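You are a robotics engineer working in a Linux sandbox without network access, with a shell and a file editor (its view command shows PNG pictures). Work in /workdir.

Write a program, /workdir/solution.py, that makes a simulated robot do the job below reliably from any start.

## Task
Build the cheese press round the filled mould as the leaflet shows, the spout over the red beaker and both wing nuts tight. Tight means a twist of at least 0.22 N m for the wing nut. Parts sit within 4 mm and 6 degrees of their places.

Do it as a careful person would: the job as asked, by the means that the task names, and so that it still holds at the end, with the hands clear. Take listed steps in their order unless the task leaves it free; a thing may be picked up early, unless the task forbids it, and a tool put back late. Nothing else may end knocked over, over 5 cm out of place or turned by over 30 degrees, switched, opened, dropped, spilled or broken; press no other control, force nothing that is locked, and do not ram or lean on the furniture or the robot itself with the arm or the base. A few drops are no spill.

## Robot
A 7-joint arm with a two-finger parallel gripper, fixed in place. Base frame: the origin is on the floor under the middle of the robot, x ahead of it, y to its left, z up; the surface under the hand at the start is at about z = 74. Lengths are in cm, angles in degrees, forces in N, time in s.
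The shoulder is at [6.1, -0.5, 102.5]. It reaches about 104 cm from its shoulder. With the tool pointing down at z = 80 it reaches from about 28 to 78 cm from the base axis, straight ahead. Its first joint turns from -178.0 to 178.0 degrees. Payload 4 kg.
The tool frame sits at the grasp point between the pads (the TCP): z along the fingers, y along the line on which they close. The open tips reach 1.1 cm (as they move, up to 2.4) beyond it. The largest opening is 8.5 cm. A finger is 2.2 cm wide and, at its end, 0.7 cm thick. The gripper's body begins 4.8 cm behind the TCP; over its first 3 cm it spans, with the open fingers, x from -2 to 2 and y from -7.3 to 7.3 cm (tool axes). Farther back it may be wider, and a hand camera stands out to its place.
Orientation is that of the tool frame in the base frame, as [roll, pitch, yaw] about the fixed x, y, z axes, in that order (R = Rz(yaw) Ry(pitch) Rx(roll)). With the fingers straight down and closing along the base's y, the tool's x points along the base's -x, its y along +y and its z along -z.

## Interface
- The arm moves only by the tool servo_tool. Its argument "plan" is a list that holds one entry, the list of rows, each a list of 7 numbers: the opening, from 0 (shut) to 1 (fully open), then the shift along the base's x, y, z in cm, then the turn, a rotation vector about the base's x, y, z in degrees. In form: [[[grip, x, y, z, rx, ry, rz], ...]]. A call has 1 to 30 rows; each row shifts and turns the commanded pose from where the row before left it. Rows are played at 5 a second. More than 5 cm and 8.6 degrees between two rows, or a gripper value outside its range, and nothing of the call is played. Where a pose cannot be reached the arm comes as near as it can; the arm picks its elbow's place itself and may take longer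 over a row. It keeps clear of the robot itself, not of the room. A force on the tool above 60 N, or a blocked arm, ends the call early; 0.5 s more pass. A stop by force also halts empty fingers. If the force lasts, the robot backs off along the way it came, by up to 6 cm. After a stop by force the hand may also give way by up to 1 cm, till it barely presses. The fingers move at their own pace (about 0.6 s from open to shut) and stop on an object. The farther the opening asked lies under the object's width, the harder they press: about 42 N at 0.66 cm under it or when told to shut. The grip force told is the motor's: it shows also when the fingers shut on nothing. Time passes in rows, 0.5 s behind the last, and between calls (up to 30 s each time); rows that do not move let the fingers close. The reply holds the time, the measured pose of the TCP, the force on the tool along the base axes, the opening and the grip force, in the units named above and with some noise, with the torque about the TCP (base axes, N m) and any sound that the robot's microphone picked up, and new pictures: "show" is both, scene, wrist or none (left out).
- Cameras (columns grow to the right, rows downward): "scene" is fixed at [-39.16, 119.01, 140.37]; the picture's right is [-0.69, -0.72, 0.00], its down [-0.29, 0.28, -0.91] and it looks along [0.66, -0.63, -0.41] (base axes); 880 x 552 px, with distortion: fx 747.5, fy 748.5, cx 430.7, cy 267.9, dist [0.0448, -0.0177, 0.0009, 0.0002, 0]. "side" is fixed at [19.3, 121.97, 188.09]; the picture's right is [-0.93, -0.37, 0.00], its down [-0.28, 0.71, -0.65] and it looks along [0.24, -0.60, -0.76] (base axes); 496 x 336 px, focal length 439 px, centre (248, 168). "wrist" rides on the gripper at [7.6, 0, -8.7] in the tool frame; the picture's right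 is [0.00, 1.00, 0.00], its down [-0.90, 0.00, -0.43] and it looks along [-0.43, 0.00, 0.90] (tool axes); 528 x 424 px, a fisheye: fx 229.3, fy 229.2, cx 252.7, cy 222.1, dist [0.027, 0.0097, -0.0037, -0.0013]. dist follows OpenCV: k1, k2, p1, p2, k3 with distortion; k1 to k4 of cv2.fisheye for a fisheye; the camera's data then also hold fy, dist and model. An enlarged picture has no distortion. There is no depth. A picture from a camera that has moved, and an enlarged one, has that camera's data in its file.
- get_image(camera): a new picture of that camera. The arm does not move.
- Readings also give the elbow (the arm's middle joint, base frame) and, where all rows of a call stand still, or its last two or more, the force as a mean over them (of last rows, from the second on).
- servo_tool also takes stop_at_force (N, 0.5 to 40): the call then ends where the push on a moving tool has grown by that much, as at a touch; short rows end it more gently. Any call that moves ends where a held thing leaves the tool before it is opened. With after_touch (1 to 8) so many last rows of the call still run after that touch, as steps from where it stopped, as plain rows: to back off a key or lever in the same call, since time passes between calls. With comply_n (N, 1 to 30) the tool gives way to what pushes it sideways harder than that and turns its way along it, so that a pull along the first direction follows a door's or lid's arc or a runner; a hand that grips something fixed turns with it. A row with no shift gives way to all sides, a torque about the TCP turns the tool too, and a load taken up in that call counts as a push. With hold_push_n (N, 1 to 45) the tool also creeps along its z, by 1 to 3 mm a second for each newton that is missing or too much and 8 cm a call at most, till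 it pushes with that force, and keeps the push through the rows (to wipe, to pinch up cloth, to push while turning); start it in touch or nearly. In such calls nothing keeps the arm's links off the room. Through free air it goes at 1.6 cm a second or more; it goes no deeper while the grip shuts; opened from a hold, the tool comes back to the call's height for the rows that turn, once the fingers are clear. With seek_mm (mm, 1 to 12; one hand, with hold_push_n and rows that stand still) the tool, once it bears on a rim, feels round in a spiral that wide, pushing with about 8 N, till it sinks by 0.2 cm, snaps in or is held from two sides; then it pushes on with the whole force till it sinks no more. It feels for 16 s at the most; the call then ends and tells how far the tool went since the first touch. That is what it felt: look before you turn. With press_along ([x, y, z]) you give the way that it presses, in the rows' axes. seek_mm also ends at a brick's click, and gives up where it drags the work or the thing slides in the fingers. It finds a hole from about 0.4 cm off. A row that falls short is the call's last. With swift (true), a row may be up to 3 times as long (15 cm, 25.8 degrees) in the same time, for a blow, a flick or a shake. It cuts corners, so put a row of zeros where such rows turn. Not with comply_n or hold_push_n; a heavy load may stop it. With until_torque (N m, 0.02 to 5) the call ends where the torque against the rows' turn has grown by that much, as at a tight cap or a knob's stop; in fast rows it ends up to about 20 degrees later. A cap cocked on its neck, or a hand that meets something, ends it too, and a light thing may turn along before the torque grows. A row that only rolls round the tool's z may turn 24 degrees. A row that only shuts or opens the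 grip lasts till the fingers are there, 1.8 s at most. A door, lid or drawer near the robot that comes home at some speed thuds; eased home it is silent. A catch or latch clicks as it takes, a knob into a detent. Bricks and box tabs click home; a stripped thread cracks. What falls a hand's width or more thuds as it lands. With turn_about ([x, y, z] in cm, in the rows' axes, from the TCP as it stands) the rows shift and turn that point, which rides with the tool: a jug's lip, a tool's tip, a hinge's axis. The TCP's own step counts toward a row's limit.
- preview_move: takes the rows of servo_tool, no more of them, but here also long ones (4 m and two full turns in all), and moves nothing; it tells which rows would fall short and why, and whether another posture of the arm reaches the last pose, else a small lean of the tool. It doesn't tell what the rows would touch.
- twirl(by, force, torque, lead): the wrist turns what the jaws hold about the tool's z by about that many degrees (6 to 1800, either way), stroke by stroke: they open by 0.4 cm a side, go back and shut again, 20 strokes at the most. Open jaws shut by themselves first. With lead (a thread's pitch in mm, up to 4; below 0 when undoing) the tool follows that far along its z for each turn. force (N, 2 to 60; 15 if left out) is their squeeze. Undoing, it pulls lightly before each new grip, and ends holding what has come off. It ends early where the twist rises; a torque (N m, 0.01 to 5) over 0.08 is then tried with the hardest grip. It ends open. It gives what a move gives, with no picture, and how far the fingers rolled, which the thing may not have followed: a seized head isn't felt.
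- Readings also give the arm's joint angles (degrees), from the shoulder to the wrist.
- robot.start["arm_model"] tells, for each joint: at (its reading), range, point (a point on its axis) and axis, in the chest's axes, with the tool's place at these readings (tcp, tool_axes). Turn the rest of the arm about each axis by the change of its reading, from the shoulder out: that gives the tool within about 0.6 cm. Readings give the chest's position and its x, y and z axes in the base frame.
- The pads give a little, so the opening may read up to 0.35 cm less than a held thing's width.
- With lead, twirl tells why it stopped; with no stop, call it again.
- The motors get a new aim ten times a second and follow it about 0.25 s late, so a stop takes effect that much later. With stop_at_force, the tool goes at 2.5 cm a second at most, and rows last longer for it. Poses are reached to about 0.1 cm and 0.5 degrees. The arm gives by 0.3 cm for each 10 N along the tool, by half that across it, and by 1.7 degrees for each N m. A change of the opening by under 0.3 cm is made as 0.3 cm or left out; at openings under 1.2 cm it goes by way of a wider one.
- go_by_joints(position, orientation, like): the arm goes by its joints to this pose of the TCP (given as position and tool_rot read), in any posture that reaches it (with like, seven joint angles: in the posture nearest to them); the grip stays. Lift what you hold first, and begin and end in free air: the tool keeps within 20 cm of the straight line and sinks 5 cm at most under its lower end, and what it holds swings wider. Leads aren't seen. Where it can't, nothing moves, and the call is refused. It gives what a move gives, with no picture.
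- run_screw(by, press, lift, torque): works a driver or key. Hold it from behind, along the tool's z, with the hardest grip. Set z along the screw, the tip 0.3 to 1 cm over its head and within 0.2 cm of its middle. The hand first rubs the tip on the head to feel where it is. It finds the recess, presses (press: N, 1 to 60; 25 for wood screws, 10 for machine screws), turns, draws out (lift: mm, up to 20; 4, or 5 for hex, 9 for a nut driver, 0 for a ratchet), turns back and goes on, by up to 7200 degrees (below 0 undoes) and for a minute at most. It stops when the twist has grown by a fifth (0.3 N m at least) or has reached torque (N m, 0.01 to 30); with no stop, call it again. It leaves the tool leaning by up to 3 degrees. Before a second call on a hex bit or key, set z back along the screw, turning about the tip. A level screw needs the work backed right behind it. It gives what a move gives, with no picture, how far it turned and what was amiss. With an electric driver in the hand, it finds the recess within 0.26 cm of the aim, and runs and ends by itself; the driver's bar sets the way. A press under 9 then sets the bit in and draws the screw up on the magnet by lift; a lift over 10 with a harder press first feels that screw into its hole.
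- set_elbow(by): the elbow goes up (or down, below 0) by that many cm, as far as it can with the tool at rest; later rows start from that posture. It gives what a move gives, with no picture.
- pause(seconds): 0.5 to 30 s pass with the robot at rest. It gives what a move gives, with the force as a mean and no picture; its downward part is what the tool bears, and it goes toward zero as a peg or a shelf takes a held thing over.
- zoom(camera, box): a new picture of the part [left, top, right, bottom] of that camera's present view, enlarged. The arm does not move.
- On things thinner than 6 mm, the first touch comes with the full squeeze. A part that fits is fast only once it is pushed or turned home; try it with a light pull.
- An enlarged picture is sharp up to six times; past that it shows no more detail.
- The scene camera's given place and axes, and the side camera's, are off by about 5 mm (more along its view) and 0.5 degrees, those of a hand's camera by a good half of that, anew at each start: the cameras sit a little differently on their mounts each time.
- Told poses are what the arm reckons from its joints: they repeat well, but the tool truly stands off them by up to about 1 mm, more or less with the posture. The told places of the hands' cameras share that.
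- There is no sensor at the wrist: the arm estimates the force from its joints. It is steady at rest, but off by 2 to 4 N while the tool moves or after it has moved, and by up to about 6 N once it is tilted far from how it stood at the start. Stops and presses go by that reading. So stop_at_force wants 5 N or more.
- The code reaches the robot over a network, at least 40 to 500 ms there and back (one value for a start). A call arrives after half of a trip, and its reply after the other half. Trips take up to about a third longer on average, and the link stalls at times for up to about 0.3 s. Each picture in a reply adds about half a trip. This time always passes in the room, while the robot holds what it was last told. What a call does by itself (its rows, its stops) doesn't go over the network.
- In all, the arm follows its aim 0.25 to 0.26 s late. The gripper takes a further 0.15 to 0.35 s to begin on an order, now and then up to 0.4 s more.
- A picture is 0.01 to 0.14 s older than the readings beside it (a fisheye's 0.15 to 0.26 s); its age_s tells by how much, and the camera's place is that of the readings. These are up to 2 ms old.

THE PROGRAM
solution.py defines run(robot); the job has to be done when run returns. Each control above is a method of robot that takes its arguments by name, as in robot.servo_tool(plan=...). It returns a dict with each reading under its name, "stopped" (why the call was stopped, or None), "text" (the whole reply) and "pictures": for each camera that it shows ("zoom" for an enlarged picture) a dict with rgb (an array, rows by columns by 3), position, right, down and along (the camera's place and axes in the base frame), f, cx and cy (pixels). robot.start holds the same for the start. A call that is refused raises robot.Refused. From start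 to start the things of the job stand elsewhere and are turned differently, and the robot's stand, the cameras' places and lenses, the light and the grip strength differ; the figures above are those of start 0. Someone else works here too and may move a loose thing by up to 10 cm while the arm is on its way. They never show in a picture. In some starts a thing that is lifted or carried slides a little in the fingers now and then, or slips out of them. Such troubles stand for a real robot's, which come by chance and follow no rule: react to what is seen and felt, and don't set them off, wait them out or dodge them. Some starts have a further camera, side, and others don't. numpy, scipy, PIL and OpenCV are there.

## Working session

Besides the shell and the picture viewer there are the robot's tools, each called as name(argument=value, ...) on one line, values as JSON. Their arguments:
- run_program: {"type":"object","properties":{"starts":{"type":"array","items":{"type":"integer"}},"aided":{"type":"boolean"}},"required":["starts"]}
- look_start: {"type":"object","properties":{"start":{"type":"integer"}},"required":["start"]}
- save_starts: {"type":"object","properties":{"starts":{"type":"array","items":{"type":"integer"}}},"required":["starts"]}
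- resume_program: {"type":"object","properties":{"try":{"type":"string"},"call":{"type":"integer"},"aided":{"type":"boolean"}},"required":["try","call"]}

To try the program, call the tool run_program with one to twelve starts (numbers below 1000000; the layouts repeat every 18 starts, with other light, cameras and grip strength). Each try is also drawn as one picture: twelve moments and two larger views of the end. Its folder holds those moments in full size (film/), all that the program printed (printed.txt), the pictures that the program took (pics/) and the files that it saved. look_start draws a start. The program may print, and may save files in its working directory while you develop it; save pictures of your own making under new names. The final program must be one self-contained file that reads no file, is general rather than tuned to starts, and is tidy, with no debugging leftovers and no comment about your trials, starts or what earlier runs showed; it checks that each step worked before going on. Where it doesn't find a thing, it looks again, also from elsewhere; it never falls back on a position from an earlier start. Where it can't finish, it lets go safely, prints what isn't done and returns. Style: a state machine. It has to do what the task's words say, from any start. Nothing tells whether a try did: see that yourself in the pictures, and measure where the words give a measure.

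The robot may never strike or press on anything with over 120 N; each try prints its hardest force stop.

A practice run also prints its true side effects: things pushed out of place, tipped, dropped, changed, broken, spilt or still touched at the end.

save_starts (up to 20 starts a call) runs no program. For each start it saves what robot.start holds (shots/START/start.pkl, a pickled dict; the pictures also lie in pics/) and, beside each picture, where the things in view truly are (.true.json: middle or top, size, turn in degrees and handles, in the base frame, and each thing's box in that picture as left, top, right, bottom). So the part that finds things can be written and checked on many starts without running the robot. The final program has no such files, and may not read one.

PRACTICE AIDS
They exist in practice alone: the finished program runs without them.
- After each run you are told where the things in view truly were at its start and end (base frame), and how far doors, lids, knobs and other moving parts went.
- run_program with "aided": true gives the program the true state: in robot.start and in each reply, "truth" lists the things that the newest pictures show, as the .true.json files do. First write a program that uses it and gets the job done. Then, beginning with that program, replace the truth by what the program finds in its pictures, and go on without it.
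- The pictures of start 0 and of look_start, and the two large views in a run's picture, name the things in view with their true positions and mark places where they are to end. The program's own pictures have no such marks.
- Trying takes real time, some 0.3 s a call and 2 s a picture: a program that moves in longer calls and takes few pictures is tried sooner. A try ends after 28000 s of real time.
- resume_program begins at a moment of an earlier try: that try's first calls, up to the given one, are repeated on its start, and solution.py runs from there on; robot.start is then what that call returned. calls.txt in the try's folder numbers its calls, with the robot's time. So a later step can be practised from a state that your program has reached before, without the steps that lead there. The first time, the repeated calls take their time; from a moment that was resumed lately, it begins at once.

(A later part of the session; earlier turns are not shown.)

```bash
cd /workdir; cat src/d_arm.py src/e_parts.py
```

```text
# ---------------------------------------------------------------- the arm

TOLD_MOUNT = Pose((7.635, 0, -8.67), turn(0, -25.5, 0) @ turn(0, 0, 90))


class Setback(Exception):
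    """A step did not go as it should; the state machine decides what follows."""


class Arm:
    """Moves, grips and takes pictures, and knows which poses it can reach."""

    def __init__(self, robot):
        self.robot = robot
        start = robot.start
        points = np.array(start["arm_model"]["point"])
        self.shoulder = vec(*start["chest position"]) + vec(*points[0, :2], points[1, 2])
        self.upper, self.fore = norm(points[3] - points[1]), norm(points[5] - points[3])
        self.hand = norm(start["arm_model"]["tcp"] - points[5])
        self.lens = start["pictures"]["wrist"]
        self.opening, self.mount = FULL_OPENING, TOLD_MOUNT
        self.offset, self.bias = Pose((0, 0, 0)), np.zeros(3)
        self.read(start)
        self.aim = self.tool

    def read(self, reply):
        self.reply = reply
        told = Pose(reply["position"], Rotation.from_euler("xyz", reply["tool_rot"], degrees=True).as_matrix())
        self.tool = told.moved(self.bias) @ self.offset
        self.width, self.joints = reply["width"], vec(*reply["joint angles"])
        self.force, self.torque = vec(*reply["contact_force"]), vec(*reply["torque"])
        return reply

    # reach

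    def bearing(self, point):
        return heading(point - self.shoulder)

    def posture(self, points, axes, bend=1):
        """Wrist, elbow and joint angles for arrays of tool poses, with the elbow on top.

        The wrist can be bent either way for the same pose: bend is the sign of the sixth joint."""
        wrist = points - self.hand * axes[:, :, 2]
        span = np.linalg.norm(wrist - self.shoulder, axis=1)
        line = unit(wrist - self.shoulder)
        left = unit(np.cross(UP, line))
        cosine = np.clip((self.upper ** 2 + span ** 2 - self.fore ** 2) / (2 * self.upper * span), -1, 1)[:, None]
        upper = cosine * line + np.sqrt(1 - cosine ** 2) * np.cross(line, left)
        elbow = self.shoulder + self.upper * upper
        fore = unit(wrist - elbow)
        hinge = bend * unit(np.cross(fore, axes[:, :, 2]) + 1e-6 * left)

        def angle(a, b, axis):
            return np.degrees(np.arctan2((np.cross(a, b) * axis).sum(-1), (a * b).sum(-1)))

        joints = np.c_[np.degrees(np.arctan2(line[:, 1], line[:, 0])), angle(UP, upper, left), 0 * span,
                       angle(upper, fore, left), -angle(left, hinge, fore), angle(fore, axes[:, :, 2], hinge),
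                       -angle(hinge, -axes[:, :, 1], axes[:, :, 2])]
        return wrist, elbow, joints

    def joints_at(self, pose, bend):
        return self.posture(pose.p[None], pose.R[None], bend)[2][0]

    def bend(self):
        """The way in which the wrist is bent now."""
        return min((1, -1), key=lambda bend: norm((self.joints - self.joints_at(self.tool, bend))[4:]))

    def slack(self, points, axes, bend=None):
        """How far each tool pose is inside the arm's limits, in about cm; below 0 it is out of reach.

        With no bend given, the wrist may be bent either way."""
        if not bend:
            return np.maximum(self.slack(points, axes, 1), self.slack(points, axes, -1))
        wrist, _, joints = self.posture(points, axes, bend)
        span = np.linalg.norm(wrist - self.shoulder, axis=1)
        return np.min([self.upper + self.fore - 0.7 - span, span - 26.5,
                       ([140, 113, 155] - abs(joints[:, 4:])).min(1) / 4], axis=0)

    def slack_at(self, pose, bend=None):
        return float(self.slack(pose.p[None], pose.R[None], bend)[0])

    def roll(self):
        """About how far the last joint has turned the hand from the arm's bearing, where it tells."""
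        return self.joints[6] if abs(self.joints[4]) < 90 else None

    def between(self, a, b, step, degrees, roll=None):
        """Poses from a to b, as arrays. Long ways arch round the shoulder, and the hand turns the
        way round that the last joint allows; roll is that joint's angle at a, if known."""
        start, end = self.bearing(a.p), self.bearing(b.p)
        first, last = start + wrap(hand_azimuth(a.R) - start), end + wrap(hand_azimuth(b.R) - end)
        if roll is not None:
            first += 360 * round((start + roll - first) / 360)
        level = turn(0, 0, -first) @ a.R
        lean = rotvec_of(turn(0, 0, -last) @ b.R @ level.T)
        radii = [norm((pose.p - self.shoulder)[:2]) for pose in (a, b)]
        arches = norm((b.p - a.p)[:2]) > 12
        length = norm(b.p - a.p)
        if arches:
            length = norm(vec(np.radians(end - start) * max(radii), radii[1] - radii[0], b.p[2] - a.p[2]))
        count = int(max(1, np.ceil(length / step), np.ceil(np.hypot(last - first, norm(lean)) / degrees)))
        t = np.linspace(0, 1, count + 1)[:, None]
        axes = (Rotation.from_rotvec((first + t * (last - first)) * UP, degrees=True)
                * Rotation.from_rotvec(t * lean, degrees=True)).as_matrix() @ level
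        points = a.p + t * (b.p - a.p)
        if arches:
            angle = np.radians(start + t * (end - start))
            points[:, :2] = self.shoulder[:2] + (radii[0] + t * np.diff(radii)) * np.c_[np.cos(angle), np.sin(angle)]
        return points, axes

    # motion

    def play(self, points, axes, rest=0, **options):
        """Leads the tool through the poses. Gives whether a stop ended it early."""
        grip = self.opening / FULL_OPENING
        turns = Rotation.from_matrix(axes[1:] @ axes[:-1].transpose(0, 2, 1)).as_rotvec(degrees=True)
        shifts = np.diff(points + axes @ self.offset.inv().p, axis=0)
        rows = np.c_[np.full(len(turns), grip), shifts, turns].tolist() + [[grip] + [0.0] * 6] * rest
        for first in range(0, len(rows), 30):
            reply = self.read(self.robot.servo_tool(plan=[rows[first:first + 30]], **options))
            if reply["stopped"] or "out of reach" in reply["text"]:
                self.aim = self.tool
                if "row's line" in (reply["stopped"] or ""):
                    line = unit(points[-1] - points[0])
                    self.aim = Pose(points[0] + line * (line @ (self.tool.p - points[0])), axes[-1])
                return True
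        self.aim = Pose(points[-1], axes[-1])
        return False

    def move(self, *goals, step=3.5, degrees=8.2, **options):
        """Moves from goal to goal, halting briefly at each. Gives whether a stop ended it early."""
        legs = [self.between(a, b, step, degrees, None if index else self.roll())
                for index, (a, b) in enumerate(zip((self.aim,) + goals, goals))]
        return self.play(np.vstack([leg[0] for leg in legs]), np.vstack([leg[1] for leg in legs]), **options)

    def go(self, *goals, **options):
        """Moves through free air, where the arm's reading tells how well it follows its aim."""
        if self.move(*goals, rest=2, **options):
            raise Setback("the arm was stopped on its way: " + (self.reply["stopped"] or "out of reach"))
        twist = rotvec_of(self.tool.R @ self.aim.R.T)
        self.aim = Pose((self.aim.p + 2 * self.tool.p) / 3, turn(*(twist / 2)) @ self.aim.R)

    def settle(self, goal):
        """Goes to a near goal and corrects till the tool reads as being there."""
        for _ in range(3):
            self.go(goal, step=1.2)
            if norm(self.tool.p - goal.p) < 0.025:
                break

    def feel(self, goal, force, step, enough=0.0):
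        """Moves toward the goal till something holds the tool up. Gives how far short it stays."""
        short = np.inf
        while self.move(goal, step=step, stop_at_force=force):
            before, short = short, norm(self.aim.p - goal.p)
            if short < enough or short > before - 0.12:
                return short
        return 0.0

    def screw(self, centre, degrees, pace=8.3, **options):
        """Leads the tool clockwise down an upright thread through the centre. Gives whether a stop ended it early."""
        angles = np.linspace(0, degrees, 2 + int(degrees / pace))[:, None] * UP
        turns = Rotation.from_rotvec(-angles, degrees=True).as_matrix()
        return self.play(centre + turns @ (self.aim.p - centre) - angles * PITCH / 360, turns @ self.aim.R, **options)

    def raise_elbow(self):
        top = self.posture(self.tool.p[None], self.tool.R[None])[1][0]
        if norm(self.reply["elbow"] - top) > 14:
            self.read(self.robot.set_elbow(by=30))
            self.aim = self.tool

    def unwind(self, goal):
        """Goes by the joints to a pose high over the table, with the wrist bent the usual way."""
        told = goal @ self.offset.inv()
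        self.read(self.robot.go_by_joints(position=told.p.tolist(), like=self.joints_at(goal, 1).tolist(),
                                          orientation=Rotation.from_matrix(told.R).as_euler("xyz", degrees=True).tolist()))
        self.aim = self.tool

    def pause(self, seconds):
        self.read(self.robot.pause(seconds=seconds))

    def grip(self, opening):
        self.opening = float(np.clip(opening, 0, FULL_OPENING))
        self.read(self.robot.servo_tool(plan=[[[self.opening / FULL_OPENING] + [0.0] * 6]]))

    def unload(self, opening, centre):
        """Opens the fingers. Gives the clockwise twist about the centre that they bore till then."""
        force, torque = self.force, self.torque
        self.grip(opening)
        return float((torque - self.torque + np.cross(self.tool.p - centre, force - self.force) / 100)[2])

    # pictures

    def zoom(self, box):
        height, width = self.lens["rgb"].shape[:2]
        box = np.clip(np.round(box), 0, [width, height, width, height]).astype(int).tolist()
        picture = self.robot.zoom(camera="wrist", box=box)["pictures"]["zoom"]
        told = camera_of(picture) @ TOLD_MOUNT.inv()
        drift = told.p - self.reply["position"] - self.bias
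        self.bias, self.aim, self.tool = self.bias + drift, self.aim.moved(drift), told @ self.offset
        camera, hand = self.sight(self.tool)
        return View(picture, camera, [hand])

    def look_at(self, points, margin):
        """An enlarged picture that holds these points, as far as it can, with a margin in cm."""
        local = (self.tool @ self.mount).inv() @ np.atleast_2d(points)
        ahead = unit(local)[:, 2] > 0.55
        local = local[ahead] if ahead.any() else vec(0, 0, 3 * margin + 1)[None]
        ring = margin * np.array([toward(a) for a in range(0, 360, 45)])
        local = (local[:, None] + ring).reshape(-1, 3)
        lens = self.lens
        matrix = np.array([[lens["f"], 0, lens["cx"]], [0, lens["fy"], lens["cy"]], [0, 0, 1]])
        pixels = cv2.fisheye.distortPoints((local[:, :2] / local[:, 2:])[None], matrix, vec(*lens["dist"]))[0]
        low, high = pixels.min(0), pixels.max(0)
        half = np.clip((high - low) / 2, 30, 190)
        return self.zoom([*((low + high) / 2 - half), *((low + high) / 2 + half)])

    def sight(self, tool):
        """Where the camera is with the tool at this pose, and the hand that stands in its way."""
        return tool @ self.mount, Thing(hand_shape(round(self.width, 1)), tool)

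    def sees(self, points, tool, obstacles=()):
        """Which of the points the camera would see with the tool at this pose."""
        camera, hand = self.sight(tool)
        seen = unit(camera.inv() @ points)[:, 2] > 0.62
        for thing in [hand, *obstacles]:
            seen[seen] = ~thing.hides(camera.p, points[seen])
        return seen

    def calibrate_camera(self):
        """Finds where the hand's camera truly sits from the edges of the open pads."""
        edges = pad_edges()
        pads = Shape([], [edges])
        views = [self.look_at(self.tool @ edges[edges[:, 1] * side > 0, :3], 1.1) for side in (-1, 1)]
        for view in views:
            view.camera, view.hand = self.mount, []
        shifts = (lattice(0.8, 0.8, 1.0, step=0.06) * [1, 1, 2]) @ self.mount.R.T
        pose = best_shift(views, pads, Pose((0, 0, 0)), shifts, 0.05)
        pose, support = fit_pose(views, pads, pose, vec(1, 1, 1, 0.4, 0.4, 0.4), reaches=(0.13, 0.08, 0.05, 0.035))
        if support > 0.75:
            self.mount = pose.inv() @ self.mount
        return support > 0.75

    def calibrate_tool(self, views, shape, pose):
        """Finds how the hand stands off its told pose, from views of an upright shape. Gives the shape's pose."""
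        def stood(x):
            return pose @ upright(x[6:9], x[9])

        def posed(x, view):
            tool = view.hand[0].pose
            return tool @ nudge(x).inv() @ tool.inv() @ stood(x)

        spread = vec(0.1, 0.1, 0.15, 0.2, 0.2, 0.2, 0.3, 0.3, 0.2, 1)
        best, support = adjust(views, shape, posed, np.zeros(10), spread, (), (0.5, 0.3, 0.15, 0.08, 0.06))
        if support < 0.6:
            raise Setback("the pictures of the base do not agree")
        self.offset, self.aim, self.tool = (frame @ nudge(best) for frame in (self.offset, self.aim, self.tool))
        return stood(best)


def camera_of(picture):
    u, _, v = np.linalg.svd(np.transpose([picture["right"], picture["down"], picture["along"]]))
    return Pose(picture["position"], u @ v)


# ---------------------------------------------------------------- the parts

ROD_X, ROD_RADIUS, ROD_TOP = 10.0, 0.39, 23.0
BOARD_TOP = 4.72
NUT_SPAN, PITCH = 4.5, 0.125
STROKE_MARGIN = 12
STANDING = Pose((0, 0, 0))


class Kind(Shape):
    """A part's shape, standing on z = 0, with its colour and the period of its turns about z."""

    def __init__(self, name, colour, period, solids, marks=(), faint=()):
        super().__init__(solids, marks, faint)
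        self.name, self.colour, self.period = name, colour, period
        self.radius, self.height = np.hypot(*self.points[:, :2].T).max(), self.points[:, 2].max()
        self.area = cv2.contourArea(cv2.convexHull(self.points[:, :2].astype(np.float32)))
        self.holds, self.lying, self.lying_holds = [], None, []

    @cached_property
    def spheres(self):
        """Rows [centre, radius] that roughly fill the part."""
        step = 1.5 if self.radius > 3 else 0.8
        low, high = self.bounds
        points = lattice(*(high - low + step) / 2, step=step) + (low + high) / 2
        radii = np.minimum(step / 2, 0.35 - self.distance(points))
        edge = self.points[::1 + len(self.points) // 80]
        return np.vstack([np.c_[points, radii][radii > -0.2], np.c_[edge, np.zeros(len(edge))]])

    def can_lie(self, radius, contact, width, top):
        """Tells that the part may lie on its side, and is then gripped at this place along its axis."""
        self.lying = Pose((0, self.height / 2, radius), turn(90, 0, 0))
        self.lying_holds = holds((0, self.height / 2 - contact), [-90, 90], max(0.2, radius - 1.2), top, width, 1.8, 15)
        for hold in self.lying_holds:
            hold.tool = self.lying.inv() @ hold.tool

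    def twins(self, pose):
        """The poses in which the part looks just as in this one."""
        return [pose @ upright((0, 0, 0), yaw) for yaw in range(0, 360, self.period or 15)]


class Hold:
    """Where the tool stands in a part's frame to grip it, and how much that way is disliked."""

    def __init__(self, tool, width, gap, cost):
        self.tool, self.width, self.opening, self.cost = tool, width, width + gap, cost


def hold_at(spot, azimuth, tilt, low, high, width, gap, cost=0.0):
    """A hold on an upright face at the spot, with the pads between the heights low and high."""
    axes = hand_axes(azimuth, tilt)
    points = (lattice(PAD_HALF_WIDTH + 0.01, 0, 1.21, step=0.1) + (tip_reach(width) - 1.2) * UP) @ axes.T
    height = low - points[:, 2].min()
    middle = points[points[:, 2] + height < high].mean(0)
    return Hold(Pose((spot[0] - middle[0], spot[1] - middle[1], height), axes), width, gap, cost)


def holds(spot, azimuths, low, high, width, gap, best_tilt, cost=0.0):
    return [hold_at(spot, azimuth, tilt, low, high, width, gap, cost + ((tilt - best_tilt) / 22) ** 2)
            for azimuth in azimuths for tilt in (-30, -22, -14, -6, 2, 10, 18, 26, 34, 42, 50, 56, 60, 64, 68)]


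class Stroke:
    """How the hand turns a wing nut: from the azimuth first, clockwise through the span, at this tilt.

    Half turns are all made by the wing tips; quarter turns by the tips and by one wing's faces in turn."""

    def __init__(self, first, span, tilt):
        self.first, self.span = first, span
        self.tips = hold_at((0, 0), 90, tilt, 0.5, NUT.height, NUT_SPAN, 2.2)
        axes = hand_axes(0, tilt)
        self.faces = Hold(Pose(vec(-0.9, 0, 1.4) - axes @ vec(0.45, 0, tip_reach(0.4) + 0.2), axes), 0.4, 6.3, 0)

    def next(self, nut):
        """The hold for the next stroke, the tool's pose for it, and how far the stroke can turn the nut."""
        behind = (self.first + STROKE_MARGIN - nut.yaw - 90) % self.span
        azimuth = self.first + STROKE_MARGIN - behind
        hold = self.tips if abs(wrap(azimuth - nut.yaw, 180)) > 45 else self.faces
        tool = upright(nut.p, azimuth - hand_azimuth(hold.tool.R)) @ hold.tool
        return hold, tool, self.span + STROKE_MARGIN - behind


class Nut(Thing):
    """A wing nut on its rod, with the stroke that turns it and the greatest twist that it has withstood."""

    def __init__(self, pose, stroke):
        super().__init__(NUT, pose)
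        self.stroke, self.twist, self.stalls = stroke, 0.0, 0

    def advance(self, degrees):
        self.pose = upright(self.pose.p - PITCH * degrees / 360 * UP, self.pose.yaw - degrees)


def at(x, y):
    return Pose((x, y, 0))


def bar(name, colour, half_width, thickness, hole):
    return Kind(name, colour, 180, [box(-12.47, 12.47, -half_width, half_width, 0, thickness)],
                [circle(hole, thickness, (x, 0)) for x in (-ROD_X, 0, ROD_X)])


def wing(yaw):
    corners = [(0.8, 0.2), (2.1, 0.78), (2.25, 2.0), (2.17, 2.23), (1.95, 2.35), (1.42, 2.35), (0.8, 1.34)]
    return Prism(corners, -0.2, 0.2, Pose((0, 0, 0), turn(0, 0, yaw) @ turn(90, 0, 0)))


BASE = Kind("base", "light wood", 360,
            [box(-13.5, 13.5, -8.5, 8.5, 0, BOARD_TOP), box(-4.2, 4.2, -16, -8.3, 0, 1.3)]
            + [Tube(ROD_RADIUS, 4, ROD_TOP, frame=at(x, 0)) for x in (-ROD_X, ROD_X)],
            [circle(7.36, BOARD_TOP), circle(2.96, 1.3, (0, -12.1))]
            + [circle(0.31, ROD_TOP + 0.1, (x, 0)) for x in (-ROD_X, ROD_X)])
BEAKER = Kind("beaker", "red", 0, [Tube(2.8, 0, 3.52, 2.49), Tube(2.6, 0, 0.36)], [circle(2.47, 0.37)])
PAN = Kind("pan", "pale", 360, [Tube(7.16, 0, 2.22, 6.93), Tube(7.0, 0, 0.31),
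                                Tube(0.37, 7.0, 10.55, frame=Pose((0, 0, 1.26), turn(90, 0, 0)))])
PLATE = Kind("draining plate", "blue", 180,
             [Tube(6.72, 0, 0.78), Tube(5.29, 0.6, 1.1, 5.1),
              box(5.84, 6.33, -1.18, 1.18, 0.6, 4.15), box(-6.33, -5.84, -1.18, 1.18, 0.6, 4.15)])
MOULD = Kind("mould", "pale", 0, [Tube(5.0, 0, 6.52, 4.68), Tube(4.8, 0.1, 4.2)])
FOLLOWER = Kind("follower", "pale", 0, [Tube(4.6, 0, 1.16)], faint=[Tube(1.1, 1.0, 3.6)])
PUSHER = Kind("pusher", "light wood", 0, [Tube(2.2, 0, 3.27)])
PRESSURE_BAR = bar("pressure bar", "light wood", 1.99, 1.7, 0.47)
TOP_BAR = bar("top bar", "dark wood", 1.96, 1.56, 0.52)
CUP = Kind("spring cup", "black", 0, [Tube(1.495, 0, 1.14, 1.27), Tube(1.35, 0, 0.2, 0.45)])
SPRING = Kind("spring", "pale", 0, [Tube(1.06, 0.1, 3.48, 0.83)])
WASHER = Kind("washer", "brass", 0, [Tube(1.19, 0, 0.68, 0.45)])
NUT = Kind("wing nut", "pale", 180, [Tube(0.86, 0, 1.4, 0.41), wing(0), wing(180)])
GAUGE = Kind("gauge rod", "red", 0, [Tube(0.79, 8.3, 9.75), Tube(0.37, 0, 8.4)])
HOLDER = Kind("gauge holder", "dark wood", 90, [box(-2.48, 2.48, -2.48, 2.48, 0, 3.45)])

BEAKER.holds = holds((0, 0), [0], 1.1, 3.6, 5.6, 2.2, 20) + holds((-0.3, 0), [0], 1.7, 3.6, 5.6, 1.6, 20, cost=1)
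PAN.holds = [hold for angle in range(-60, 241, 15)
             for hold in holds(7.05 * toward(angle), [angle - 90, angle + 90], 0.7, 2.2, 0.3, 2.1, 5)]
PLATE.holds = (holds((6.1, 0), [-90, 90], 1.7, 4.2, 0.5, 1.9, 10)
               + holds((6.1, 0), [0, 180], 1.6, 4.2, 2.4, 2.0, 10, cost=0.5))
MOULD.holds = holds((4.85, 0), [-90, 90], 4.55, 6.6, 0.3, 2.1, 5)
FOLLOWER.holds = holds((0, 0), [0], 1.5, 3.6, 2.2, 2.0, 20)
PUSHER.holds = holds((0, 0), [0], 0.9, 3.4, 4.4, 2.0, 20)
for _bar in (PRESSURE_BAR, TOP_BAR):
    _bar.holds = [hold for x in (-6, -4, -2, 0, 2, 4, 6) for low, gap, cost in ((0.25, 1.8, 0), (0.7, 1.1, 1))
                  for hold in holds((x, 0), [0], low, _bar.height, 4.0, gap, 15, cost + (x / 3) ** 2)]
CUP.holds = holds((0, 0), [0], 0.18, 1.2, 3.0, 1.8, 34)
SPRING.holds = holds((0, 0), [0], 1.3, 3.5, 2.2, 1.8, 34)
WASHER.holds = holds((0, 0), [0], 0.12, 0.8, 2.4, 1.8, 30)
NUT.holds = holds((0, 0), [90], 0.5, NUT.height, NUT_SPAN, 1.8, 10)
GAUGE.holds = holds((0, 0), [0], 8.0, 9.8, 1.6, 1.8, 18)
NUT.can_lie(0.88, 1.85, NUT_SPAN, 1.4)


class Step:
    """A part of the leaflet: its place on the base, the height of the mouth that takes it, and how far
    that mouth may be from its own place."""

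    def __init__(self, kind, x, y, z, mouth=ROD_TOP + 0.1, play=0.07):
        self.kind, self.place, self.depth, self.play = kind, vec(x, y, z), mouth - z, play


def pair(kind, z):
    return [Step(kind, x, 0, z) for x in (-ROD_X, ROD_X)]


STEPS = [Step(BEAKER, 0, -12.1, 0.9, 1.3), Step(PAN, 0, 0, 4.3, BOARD_TOP), Step(PLATE, 0, 0, 4.7, 6.55, 0.2),
         Step(MOULD, 0, 0, 5.4, 5.9, 0.25), Step(FOLLOWER, 0, 0, 9.6, 12.05, 0.3), Step(PUSHER, 0, 0, 10.8, 13.2, 0.3),
         Step(PRESSURE_BAR, 0, 0, 14.2), *pair(CUP, 16.0), *pair(SPRING, 16.25), Step(TOP_BAR, 0, 0, 19.85),
         *pair(WASHER, 21.45), *pair(NUT, 22.9), Step(GAUGE, 0, 0, 14.2, 21.41, 0.1)]
```

```bash
cd /workdir; cat src/f_sight.py src/g_plan.py src/h_bench.py
```

```text
# ---------------------------------------------------------------- finding things

ON_TABLE = vec(0.5, 0.5, 0.01, 0.01, 0.01, 4)


def match_outline(view, field, kind, pixel, level):
    """The score and pose with which the kind's silhouette fits the field best near the pixel.

    The field is 1 on the kind's colour, -1 on bare table and 0 elsewhere."""
    middle = view.on_level(pixel, level)
    cell = float(np.clip(kind.radius / 16, 0.12, 0.6))
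    slant = norm((middle - view.camera.p)[:2]) / (view.camera.p[2] - level)
    half = int((kind.radius + min(kind.height, 9) * min(slant, 1.5) / 2) / cell) + 5
    slide = int(max(1.5, 0.6 * kind.radius) / cell)
    side = np.arange(-half - slide, half + slide + 1) * cell
    ground = middle + np.dstack([*np.meshgrid(side, side), np.zeros((len(side),) * 2)])
    found = cv2.remap(field, view.project(ground).astype(np.float32), None, cv2.INTER_LINEAR)
    window = ground[slide:-slide, slide:-slide]
    best = (-1.0, None)
    for rest in filter(None, (STANDING, kind.lying)):
        period = kind.period if rest is STANDING else 360
        height = min(np.ptp((rest @ kind.points)[:, 2]), 5)
        spot = view.on_level(pixel, level + height / 2) * [1, 1, 0] + level * UP
        for yaw in np.arange(0, period or 1, 5 if kind.radius > 5 else 10):
            pose = upright(spot, yaw) @ rest
            into = pose.inv()
            inside = kind.hides(into @ view.camera.p, into @ window.reshape(-1, 3)).reshape(window.shape[:2])
            around = (cv2.dilate(inside.astype(np.uint8), np.ones((7, 7))) > 0) & ~inside
            if inside.any() and around.any():
                template = (inside / inside.sum() - around / around.sum()).astype(np.float32) / 2
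                _, score, _, (column, row) = cv2.minMaxLoc(cv2.matchTemplate(found, template, cv2.TM_CCORR))
                if score > best[0]:
                    best = (score, pose.moved(vec(column - slide, row - slide, 0) * cell))
    return best


def sightings(view, kinds, level, known):
    """Things of these kinds that stand on the level and are not among the known ones.

    Gives (merit, thing) for each, the best first; silhouette and edges count 1 each at the most."""
    free = ~view.covered(view.hand + list(known))
    table = view.colours["table"] & free
    found = []
    for colour in sorted({kind.colour for kind in kinds}):
        mask = view.colours[colour] & free
        field = mask.astype(np.float32) - (table & ~mask)
        closed = cv2.morphologyEx(mask.astype(np.uint8), cv2.MORPH_CLOSE, np.ones((5, 5)))
        _, labels, stats, pixels = cv2.connectedComponentsWithStats(closed)
        for label in np.flatnonzero(stats[1:, 4] > 25) + 1:
            if view.rays(pixels[label])[2] > -0.35:
                continue
            area = stats[label, 4] / view.pixels_per_cm(view.on_level(pixels[label], level + 1)) ** 2
            rivals = [kind for kind in kinds if kind.colour == colour and 0.3 < area / kind.area < 4.5]
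            border = cv2.dilate((labels == label).astype(np.uint8), np.ones((9, 9))) > (labels == label)
            for kind in rivals if table[border].mean() > 0.2 else ():
                score, pose = match_outline(view, field, kind, pixels[label], level)
                if score > 0.48:
                    pose, support = fit_pose([view], kind, pose, ON_TABLE, known, reaches=(0.5, 0.25, 0.12, 0.07))
                    found.append((score + support, Thing(kind, pose)))
    return sorted(found, key=lambda sighting: -sighting[0])


# ---------------------------------------------------------------- planning

LIFT = 4.0
REGRASP_COST = 8.0


class Transfer:
    """One carry: the hold, the part's poses at both ends, and how far the hand rises over each."""

    def __init__(self, hold, start, finish):
        self.hold, self.cost, self.final = hold, hold.cost + start[0] + finish[0], True
        (self.source, self.lift), (self.target, self.entry) = start[1:], finish[1:]


def cheapest(transfers):
    return min(filter(None, transfers), key=lambda transfer: transfer.cost, default=None)


class Planner:
    """Finds holds and routes that the arm can reach and that touch none of the obstacles."""

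    def __init__(self, arm, level, obstacles):
        self.arm, self.level, self.obstacles = arm, level, obstacles

    def gaps(self, centres, radii):
        """How far each sphere is from the table and the obstacles; exact up to 4 cm."""
        radii = np.broadcast_to(radii, centres.shape[:-1])
        gaps = centres[..., 2] - self.level - radii
        low, high = (centres - radii[..., None]).min((0, 1)) - 4, (centres + radii[..., None]).max((0, 1)) + 4
        for thing in self.obstacles:
            first, last = thing.kind.bounds
            middle, half = thing.pose @ ((first + last) / 2), abs(thing.pose.R) @ (last - first) / 2
            if np.all(middle + half > low) and np.all(middle - half < high):
                near = (abs(centres - middle) - half).max(-1) < radii + 4
                gaps[near] = np.minimum(gaps[near], thing.distance(centres[near]) - radii[near])
        return gaps

    def clearance(self, points, axes, spheres):
        """For each tool pose, the least gap of the forearm and of the spheres that ride with the tool."""
        wrist, elbow, _ = self.arm.posture(points, axes)
        forearm = wrist[:, None] + vec(0.25, 0.5, 0.75)[:, None] * (elbow - wrist)[:, None]
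        centres = np.hstack([points[:, None] + spheres[:, :3] @ axes.transpose(0, 2, 1), forearm])
        return self.gaps(centres, np.r_[spheres[:, 3], 6.5, 7.5, 8.5]).min(1)

    def is_free(self, pose, spheres, margin):
        return self.arm.slack_at(pose) > 0 and self.clearance(pose.p[None], pose.R[None], spheres)[0] > margin

    # holds

    def rate(self, poses, hold, rise):
        """The cost of each of the part's poses for this hold, with the hand coming from rise above it."""
        tools = [pose @ hold.tool for pose in poses]
        points, axes = np.array([tool.p for tool in tools]), np.array([tool.R for tool in tools])
        usual, reverse = (np.minimum(self.arm.slack(points, axes, bend), self.arm.slack(points + rise * UP, axes, bend))
                          for bend in (1, -1))
        slack = np.where(usual > 0, usual, reverse)
        costs = np.full(len(poses), np.inf)
        rows = np.flatnonzero((slack > 0) & (axes[:, 2, 2] < -0.3))
        if len(rows):
            heights = np.r_[0, np.linspace(1, rise, 2 + int(rise / 2))]
            column = (points[rows, None] + heights[:, None] * UP).reshape(-1, 3)
            gaps = self.clearance(column, np.repeat(axes[rows], len(heights), 0), hand_spheres(hold.opening))
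            gaps = gaps.reshape(len(rows), -1)
            _, _, _, _, twist, bend, roll = self.arm.posture(points[rows], axes[rows])[2].T
            cost = (5 * np.maximum(0, 1.1 - gaps[:, 1:].min(1)) + 0.4 * np.maximum(0, 3 - slack[rows])
                    + (roll / 130) ** 2 + (twist / 130) ** 2 + 0.08 * np.maximum(0, 30 - bend))
            costs[rows] = np.where(gaps.min(1) > 0.05, cost, np.inf)
        return costs

    @staticmethod
    def rise(kind, pose, hold, least):
        """How far the hand has to rise from the hold till the fingers are over the part."""
        tips = (pose @ hold.tool @ hand_spheres(hold.opening)[:, :3])[:, 2].min()
        return max(least, (pose @ kind.points)[:, 2].max() - tips + 1.6)

    def ends(self, kind, poses, holds, least):
        """For each hold that works on the part at one of the poses: its cost, the best pose and the hand's rise."""
        found = {}
        for hold in holds if poses else ():
            highest = max(poses, key=lambda pose: -(pose.R @ hold.tool.R)[2, 2])
            rise = self.rise(kind, highest, hold, least)
            costs = self.rate(poses, hold, rise)
            if np.isfinite(costs.min()):
                found[hold] = (costs.min(), poses[costs.argmin()], rise)
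        return found

    @staticmethod
    def join(starts, finishes):
        return cheapest(Transfer(hold, start, finishes[hold]) for hold, start in starts.items() if hold in finishes)

    def transfer(self, part, holds, finishes, spots):
        """The best way to take the part toward one of the finishes: at once, or to one of the spots for a new hold."""
        kind = part.kind
        starts = self.ends(kind, kind.twins(part.pose), dict.fromkeys([*holds, *finishes]), LIFT)
        best = self.join(starts, finishes)
        for spot in spots if finishes else ():
            if best and best.cost < min(hold.cost for hold in finishes) + REGRASP_COST + 2:
                break
            first = self.join(starts, self.ends(kind, kind.twins(spot), starts, LIFT))
            second = first and self.join(self.ends(kind, kind.twins(spot), finishes, LIFT), finishes)
            if second:
                first.cost, first.final = first.cost + second.cost + REGRASP_COST, False
                best = cheapest([best, first])
        return best

    def stroke(self, place):
        """The best way to turn a nut that stands at this place, from there to well down the rod."""
        options = []
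        for span in (180, 90):
            for tilt in (0, 8, 16, 22, 28, 34, 42):
                for middle in (0, -15, 15, -30, 30, -45, 45):
                    stroke = Stroke(self.arm.bearing(place) + middle + (span - STROKE_MARGIN) / 2, span, tilt)
                    poses = [upright(place - depth * UP, yaw) for depth in (0, 1)
                             for yaw in np.linspace(-span, STROKE_MARGIN, 9) + stroke.first - 90]
                    cost = self.rate(poses, stroke.tips, 2).max() + tilt / 20 + (span < 180) * 3
                    options.append((cost, stroke))
        cost, stroke = min(options, key=lambda option: option[0])
        return stroke if np.isfinite(cost) else None

    # routes

    def route(self, start, goal, spheres, bend):
        """Poses by way of which the tool gets to the goal, the goal included.

        If a bend is given, the wrist keeps it all the way."""
        arm, nodes = self.arm, [start, goal]
        if arm.slack_at(goal, bend) < min(-0.5, arm.slack_at(start, bend)):
            return None
        for end in (start, goal):
            out, left = toward(arm.bearing(end.p)), toward(arm.bearing(end.p) + 90)
            nodes += [end.moved(a * out + b * left + c * UP) for c in (0, 5, 11, 19)
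                      for a, b in ((0, 0), (-8, 0), (-17, 0), (8, 0), (-4, 11), (-4, -11)) if a or b or c]
        for bearing in np.linspace(arm.bearing(start.p), arm.bearing(goal.p), 3):
            for axes in arm.between(start, goal, 1e3, 70)[1]:
                nodes += [Pose(arm.shoulder * [1, 1, 0] + radius * toward(bearing) + (self.level + height) * UP, axes)
                          for radius, height in ((38, 22), (50, 22), (40, 33), (55, 33))]
        points, axes = np.array([node.p for node in nodes]), np.array([node.R for node in nodes])
        room, slack = self.clearance(points, axes, spheres), arm.slack(points, axes, bend)
        for wanted in (3.0, 1.0):
            keep = np.r_[0, 1, 2 + np.flatnonzero((room[2:] > min(wanted, max(room[:2].min(), 1.0))) & (slack[2:] > 0.5))]
            turns = np.einsum("aij,bij->ab", axes[keep], axes[keep])
            lengths = 6 + np.hypot(np.linalg.norm(points[keep, None] - points[keep], axis=2),
                                   np.degrees(np.arccos(np.clip((turns - 1) / 2, -1, 1))) / 2.5)
            checked = set()
            for _ in range(250):
                total, before = dijkstra(lengths, indices=0, return_predecessors=True)
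                if not np.isfinite(total[1]):
                    break
                way = [1]
                while way[0]:
                    way.insert(0, before[way[0]])
                for a, b in zip(way, way[1:]):
                    if (a, b) not in checked:
                        leg = arm.between(nodes[keep[a]], nodes[keep[b]], 1.5, 6, None if a else arm.roll())
                        away = np.linalg.norm(leg[0][:, None] - points[:2], axis=2)
                        allowed = np.minimum(room[:2] - 0.15, 0.7 * room[:2]) + 0.15 * wanted * np.maximum(0, away - 6)
                        needed = np.minimum(wanted, allowed.min(1))
                        twists = np.diff(arm.posture(*leg, bend)[2][:, 4]) if bend else 0
                        if (np.any(arm.slack(*leg, bend) < min(0, *slack[:2]) - 0.01) or np.any(abs(twists) > 25)
                                or np.any(self.clearance(*leg, spheres) < needed)):
                            lengths[a, b] = 0
                            break
                        checked.add((a, b))
                else:
                    return [nodes[keep[index]] for index in way[1:]]
        return None


# ---------------------------------------------------------------- the bench

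TABLE_LEVEL = 74.0
LOOSE_KINDS = [BEAKER, PAN, PLATE, MOULD, FOLLOWER, PUSHER, PRESSURE_BAR, TOP_BAR, HOLDER] + 2 * [CUP, SPRING, WASHER, NUT]
CELLS = np.dstack(np.meshgrid(np.arange(10.0, 135), np.arange(-75.0, 115)))


class Bench:
    """What stands where on the table, as far as the hand's camera has shown it."""

    def __init__(self, arm):
        self.arm, self.level = arm, TABLE_LEVEL
        self.press, self.loose, self.nuts, self.leaflet = None, [], [], []
        self.missing = [BASE] + LOOSE_KINDS
        self.bare, self.seen = (np.zeros(CELLS.shape[:2], bool) for _ in range(2))

    def things(self, *without):
        return [thing for thing in [self.press] + self.loose + self.nuts if thing and thing not in without]

    def planner(self, *without):
        return Planner(self.arm, self.level, self.things(*without) + self.leaflet)

    def attach(self, thing, pose):
        """Makes a loose thing a part of the press."""
        self.loose.remove(thing)
        self.press.kind = Shape(self.press.kind.solids + [Thing(thing.kind, self.press.pose.inv() @ pose)])

    def mouth(self, step, eye):
        """The edges that the eye sees round the opening which takes the step's part."""
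        edges = self.press.edges(eye)
        offsets = edges[:, :3] - self.press.pose @ (step.place + step.depth * UP)
        return edges[(offsets[:, 2] > -1.3) & (offsets[:, 2] < 0.3)
                     & (np.hypot(*offsets[:, :2].T) < max(5.3, step.kind.radius + 0.8))]

    def spots(self, part, rest):
        """Poses on the open table, within easy reach, where the part could be set down on this rest."""
        kind, planner = part.kind, self.planner(part)
        inside = cv2.distanceTransform(self.top, cv2.DIST_L2, 3)
        points = np.dstack([CELLS, np.full(inside.shape, self.level)])[::2, ::2][inside[::2, ::2] > min(kind.radius, 5) + 3]
        room = np.min([thing.distance(points + 0.5 * UP) for thing in planner.obstacles], axis=0)
        merits = (np.minimum(room, kind.radius + 9) - 0.02 * np.linalg.norm(points - part.pose.p, axis=1)
                  - 0.3 * np.maximum(0, abs(np.linalg.norm((points - self.arm.shoulder)[:, :2], axis=1) - 52) - 8)
                  - 10 * np.maximum(0, min(kind.radius, 7) + 1.5 - room))
        for _ in range(5):
            point = points[merits.argmax()]
            merits[np.linalg.norm(points - point, axis=1) < 10] = -np.inf
            for yaw in range(0, (kind.period or 1) if rest is STANDING else 360, 30):
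                pose = upright(point, yaw) @ rest
                outline = pose @ kind.points
                columns, rows = np.clip(np.round(outline[:, :2] - CELLS[0, 0]).astype(int), 0, np.flip(inside.shape) - 1).T
                if inside[rows, columns].min() > 1 and min(thing.distance(outline).min() for thing in planner.obstacles) > 1.0:
                    yield pose

    def transfer(self, part, step):
        """The next carry for the part: toward its seat if it stands, and else toward standing on the table."""
        kind, planner = part.kind, self.planner(part)
        seat = self.press.pose @ Pose(step.place)
        holds, goals = kind.holds, kind.twins(seat)
        if kind is NUT:
            stroke = self.stroke(seat.p)
            holds, goals = [stroke.tips], [upright(seat.p, stroke.first - 90)]
        finishes = planner.ends(kind, goals, holds, step.depth + 1.2)
        if part.pose.lean < 45:
            return planner.transfer(part, kind.holds, finishes, () if kind is GAUGE else self.spots(part, STANDING))
        spots = [kind.twins(spot) for spot in self.spots(part, STANDING)]
        handy = [twins for twins in spots if planner.ends(kind, twins, finishes, LIFT)]
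        options = (planner.transfer(part, kind.lying_holds, planner.ends(kind, sum(some, []), kind.lying_holds, LIFT),
                                    self.spots(part, kind.lying)) for some in (handy, spots))
        transfer = next(filter(None, options), None)
        if transfer:
            transfer.cost, transfer.final = transfer.cost + 4 * REGRASP_COST, False
        return transfer

    def stroke(self, place, *without):
        stroke = self.planner(*without).stroke(place)
        if not stroke:
            raise Setback("the hand cannot turn a nut on this rod")
        return stroke

    def close_up(self, points):
        """A picture of these points, wide enough to show what is round them."""
        return self.arm.look_at(points, max(1.5, 6 - np.ptp(points, axis=0).max() / 2))

    # the survey

    def station(self, bearing, radius):
        """A pose high over the table from which the camera looks straight down."""
        return Pose(self.arm.shoulder * [1, 1, 0] + radius * toward(bearing) + (self.level + 35) * UP,
                    hand_axes(bearing, 25))

    def overlook(self, point):
        """The station from which the camera looks down on the point, a little from the side."""
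        return self.station(self.arm.bearing(point), np.clip(norm((point - self.arm.shoulder)[:2]) - 12, 30, 56))

    def forget(self):
        """Takes all loose things as missing, so that they are sought anew."""
        self.missing += [thing.kind for thing in self.loose if thing.kind is not GAUGE]
        self.loose = []

    def scan(self):
        """Looks over the table under the camera, tile by tile, for the things still missing."""
        camera = (self.arm.tool @ self.arm.mount).p
        ground = upright((*camera[:2], self.level), self.arm.bearing(camera))
        for x, y in ((-7, -16), (-7, 16), (28, -18), (28, 18)):
            view = self.arm.look_at(ground @ (vec(x, y, 0) + lattice(21, 21, 0, step=21)), 0)
            self.map_table(view)
            self.collect(view)

    def map_table(self, view):
        points = np.dstack([CELLS, np.full(self.bare.shape, self.level)])
        shown = view.shows(points.reshape(-1, 3)).reshape(self.bare.shape)
        self.seen |= shown
        self.bare |= shown & (sample(view.colours["table"].astype(np.float32), view.project(points)) > 0.9)

    def collect(self, view):
        """Takes a closer look at whatever in the view might be one of the missing things."""
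        tried = []
        for merit, guess in sightings(view, set(self.missing), self.level, self.things()):
            middle = guess.points.mean(0)
            if (merit < 0.95 or not self.missing or any(norm(middle - other) < 2 for other in tried)
                    or any(thing.distance(middle) < 0.3 for thing in self.things())):
                continue
            tried.append(middle)
            points = guess.points[guess.points[:, 2] < self.level + 8]
            close = self.close_up(np.vstack([points, 2 * guess.pose.p - points]) if guess.kind is PAN else points)
            for merit, thing in sightings(close, set(self.missing), self.level, self.things()):
                if merit > 1.25 and norm(thing.points.mean(0) - middle) < 1.5 + 0.4 * guess.kind.radius:
                    self.add(thing, close)
                    break

    def add(self, thing, view):
        self.missing.remove(thing.kind)
        if thing.kind in (PAN, PLATE):
            pose = best_turn(view, thing.kind, thing.pose, range(0, thing.kind.period, 2), self.things())
            thing.pose = fit_pose([view], thing.kind, pose, ON_TABLE, self.things())[0]
        if thing.kind is BASE:
            pose = fit_pose([view], BASE, thing.pose, vec(0.5, 0.5, 0.5, 0.01, 0.01, 1), reaches=(0.5, 0.3, 0.2, 0.1))[0]
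            self.press, self.level = Thing(Shape([Thing(BASE, STANDING)]), pose), pose.p[2]
        else:
            self.loose.append(thing)
        if thing.kind is HOLDER:
            self.loose.append(Thing(GAUGE, thing.pose.moved(0.5 * UP)))

    def outline_table(self):
        """Finds the table's outline and, as an obstacle, the large thing on it that is no part."""
        _, labels, stats, _ = cv2.connectedComponentsWithStats(cv2.erode(self.bare.astype(np.uint8), np.ones((2, 2))))
        hull = cv2.convexHull(np.argwhere(labels == 1 + stats[1:, 4].argmax())[:, ::-1])
        self.top = cv2.fillConvexPoly(np.zeros(self.bare.shape, np.uint8), hull, 1)
        points = np.dstack([CELLS, np.full(self.bare.shape, self.level + 0.5)])
        unknown = (self.top > 0) & self.seen & ~self.bare
        for thing in self.things():
            unknown &= thing.distance(points) > 3
        count, labels, stats, _ = cv2.connectedComponentsWithStats(
            cv2.morphologyEx(unknown.astype(np.uint8), cv2.MORPH_OPEN, np.ones((5, 5))))
        self.leaflet = []
        for label in range(1, count):
            if stats[label, 4] > 150:
                hull = cv2.convexHull((CELLS[labels == label][:, None] + lattice(1, 1, step=1)).reshape(-1, 2).astype(np.float32))
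                corners = cv2.approxPolyDP(hull, 0.7, True)[:, 0]
                self.leaflet.append(Thing(Shape([Prism(corners, 0, 30)]), Pose(self.level * UP)))

    # measuring

    def measure(self, thing, view, spread=ON_TABLE, within=1.2):
        """Fits the thing to the view, up to so many cm from where it was. Gives the pose and support."""
        others = self.things(thing)
        pose = best_shift([view], thing.kind, thing.pose, lattice(within, within, 0, step=0.1), 0.07, others)
        return fit_pose([view], thing.kind, pose, spread, others)

    def measure_nut(self, nut, anew=False):
        """Updates how far a nut on its rod is turned and, if anew, where it stands. Gives how far it lagged."""
        others = self.things(nut)
        for turns in (range(-16, 61, 4), range(-88, 91, 3)):
            view = self.close_up(nut.points)
            pose = best_turn(view, NUT, nut.pose, turns, others)
            pose = best_shift([view], NUT, pose, lattice(0.3, 0.3, 0, step=0.04), 0.05, others)
            pose, support = fit_pose([view], NUT, pose, vec(0.1, 0.1, 0.01, 1.5, 1.5, 8), others,
                                     expected=upright(pose.p, pose.yaw))
            if support > 0.52:
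                break
        if support < 0.42:
            raise Setback("the wing nut does not sit on its rod as it should")
        lag = wrap(pose.yaw - nut.pose.yaw, 180)
        nut.advance(-lag)
        if anew:
            nut.pose = nut.pose.moved((pose.p - nut.pose.p) * [1, 1, 0])
        return lag

    def around_base(self, pose):
        """All that may hide the base's edges if it stands at this pose."""
        return self.things(self.press) + [Thing(part.kind, pose @ part.pose) for part in self.press.kind.solids[1:]]

    def fit_base(self, view, start, within, step):
        pose = best_shift([view], BASE, start, lattice(within, within, 0, step=step), 0.7 * step, self.around_base(start))
        return fit_pose([view], BASE, pose, vec(0.3, 0.3, 0.02, 0.01, 0.01, 10 * step), self.around_base(pose),
                        expected=upright((*pose.p[:2], self.level), pose.yaw), reaches=(2.5 * step, *FINE[1:]))

    def measure_base(self):
        """Updates where the press stands from the edges of its base. Gives how far it has moved."""
        press, before = self.press, self.press.pose
        points = before @ BASE.points
        seen = self.arm.sees(points, self.arm.tool, self.around_base(before))
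        pose, support = self.fit_base(self.close_up(points[seen]), before, 0.8, 0.1)
        if support < 0.6:
            view = self.arm.look_at(points, 11)
            pose, support = max([(pose, support)] + [self.fit_base(view, before @ upright((0, 0, 0), yaw), 12, 0.3)
                                                     for yaw in range(-32, 33, 4)], key=lambda fit: fit[1])
        if support < 0.45:
            raise Setback("the press is not where it was")
        for thing in [press] + self.nuts:
            thing.pose = pose @ before.inv() @ thing.pose
        return norm(pose.p - before.p)

    def measure_mouth(self, step):
        """How far the opening that takes the step's part stands off its place on the base."""
        arm, others = self.arm, self.things(self.press)
        edges = self.mouth(step, (arm.tool @ arm.mount).p)
        edges = edges[arm.sees(edges[:, :3], arm.tool, others)]
        if len(edges) < 15:
            return np.zeros(3)
        view, mouth = arm.look_at(edges[:, :3], 1.5), Shape([], [edges])
        pose = best_shift([view], mouth, STANDING, lattice(step.play, step.play, 0, step=0.02), 0.03, others)
        pose, support = fit_pose([view], mouth, pose, vec(step.play, step.play, 0.01, 1e-4, 1e-4, 1e-4), others,
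                                 expected=STANDING, reaches=(0.08, 0.06))
        return pose.p if support > 0.4 else np.zeros(3)
```

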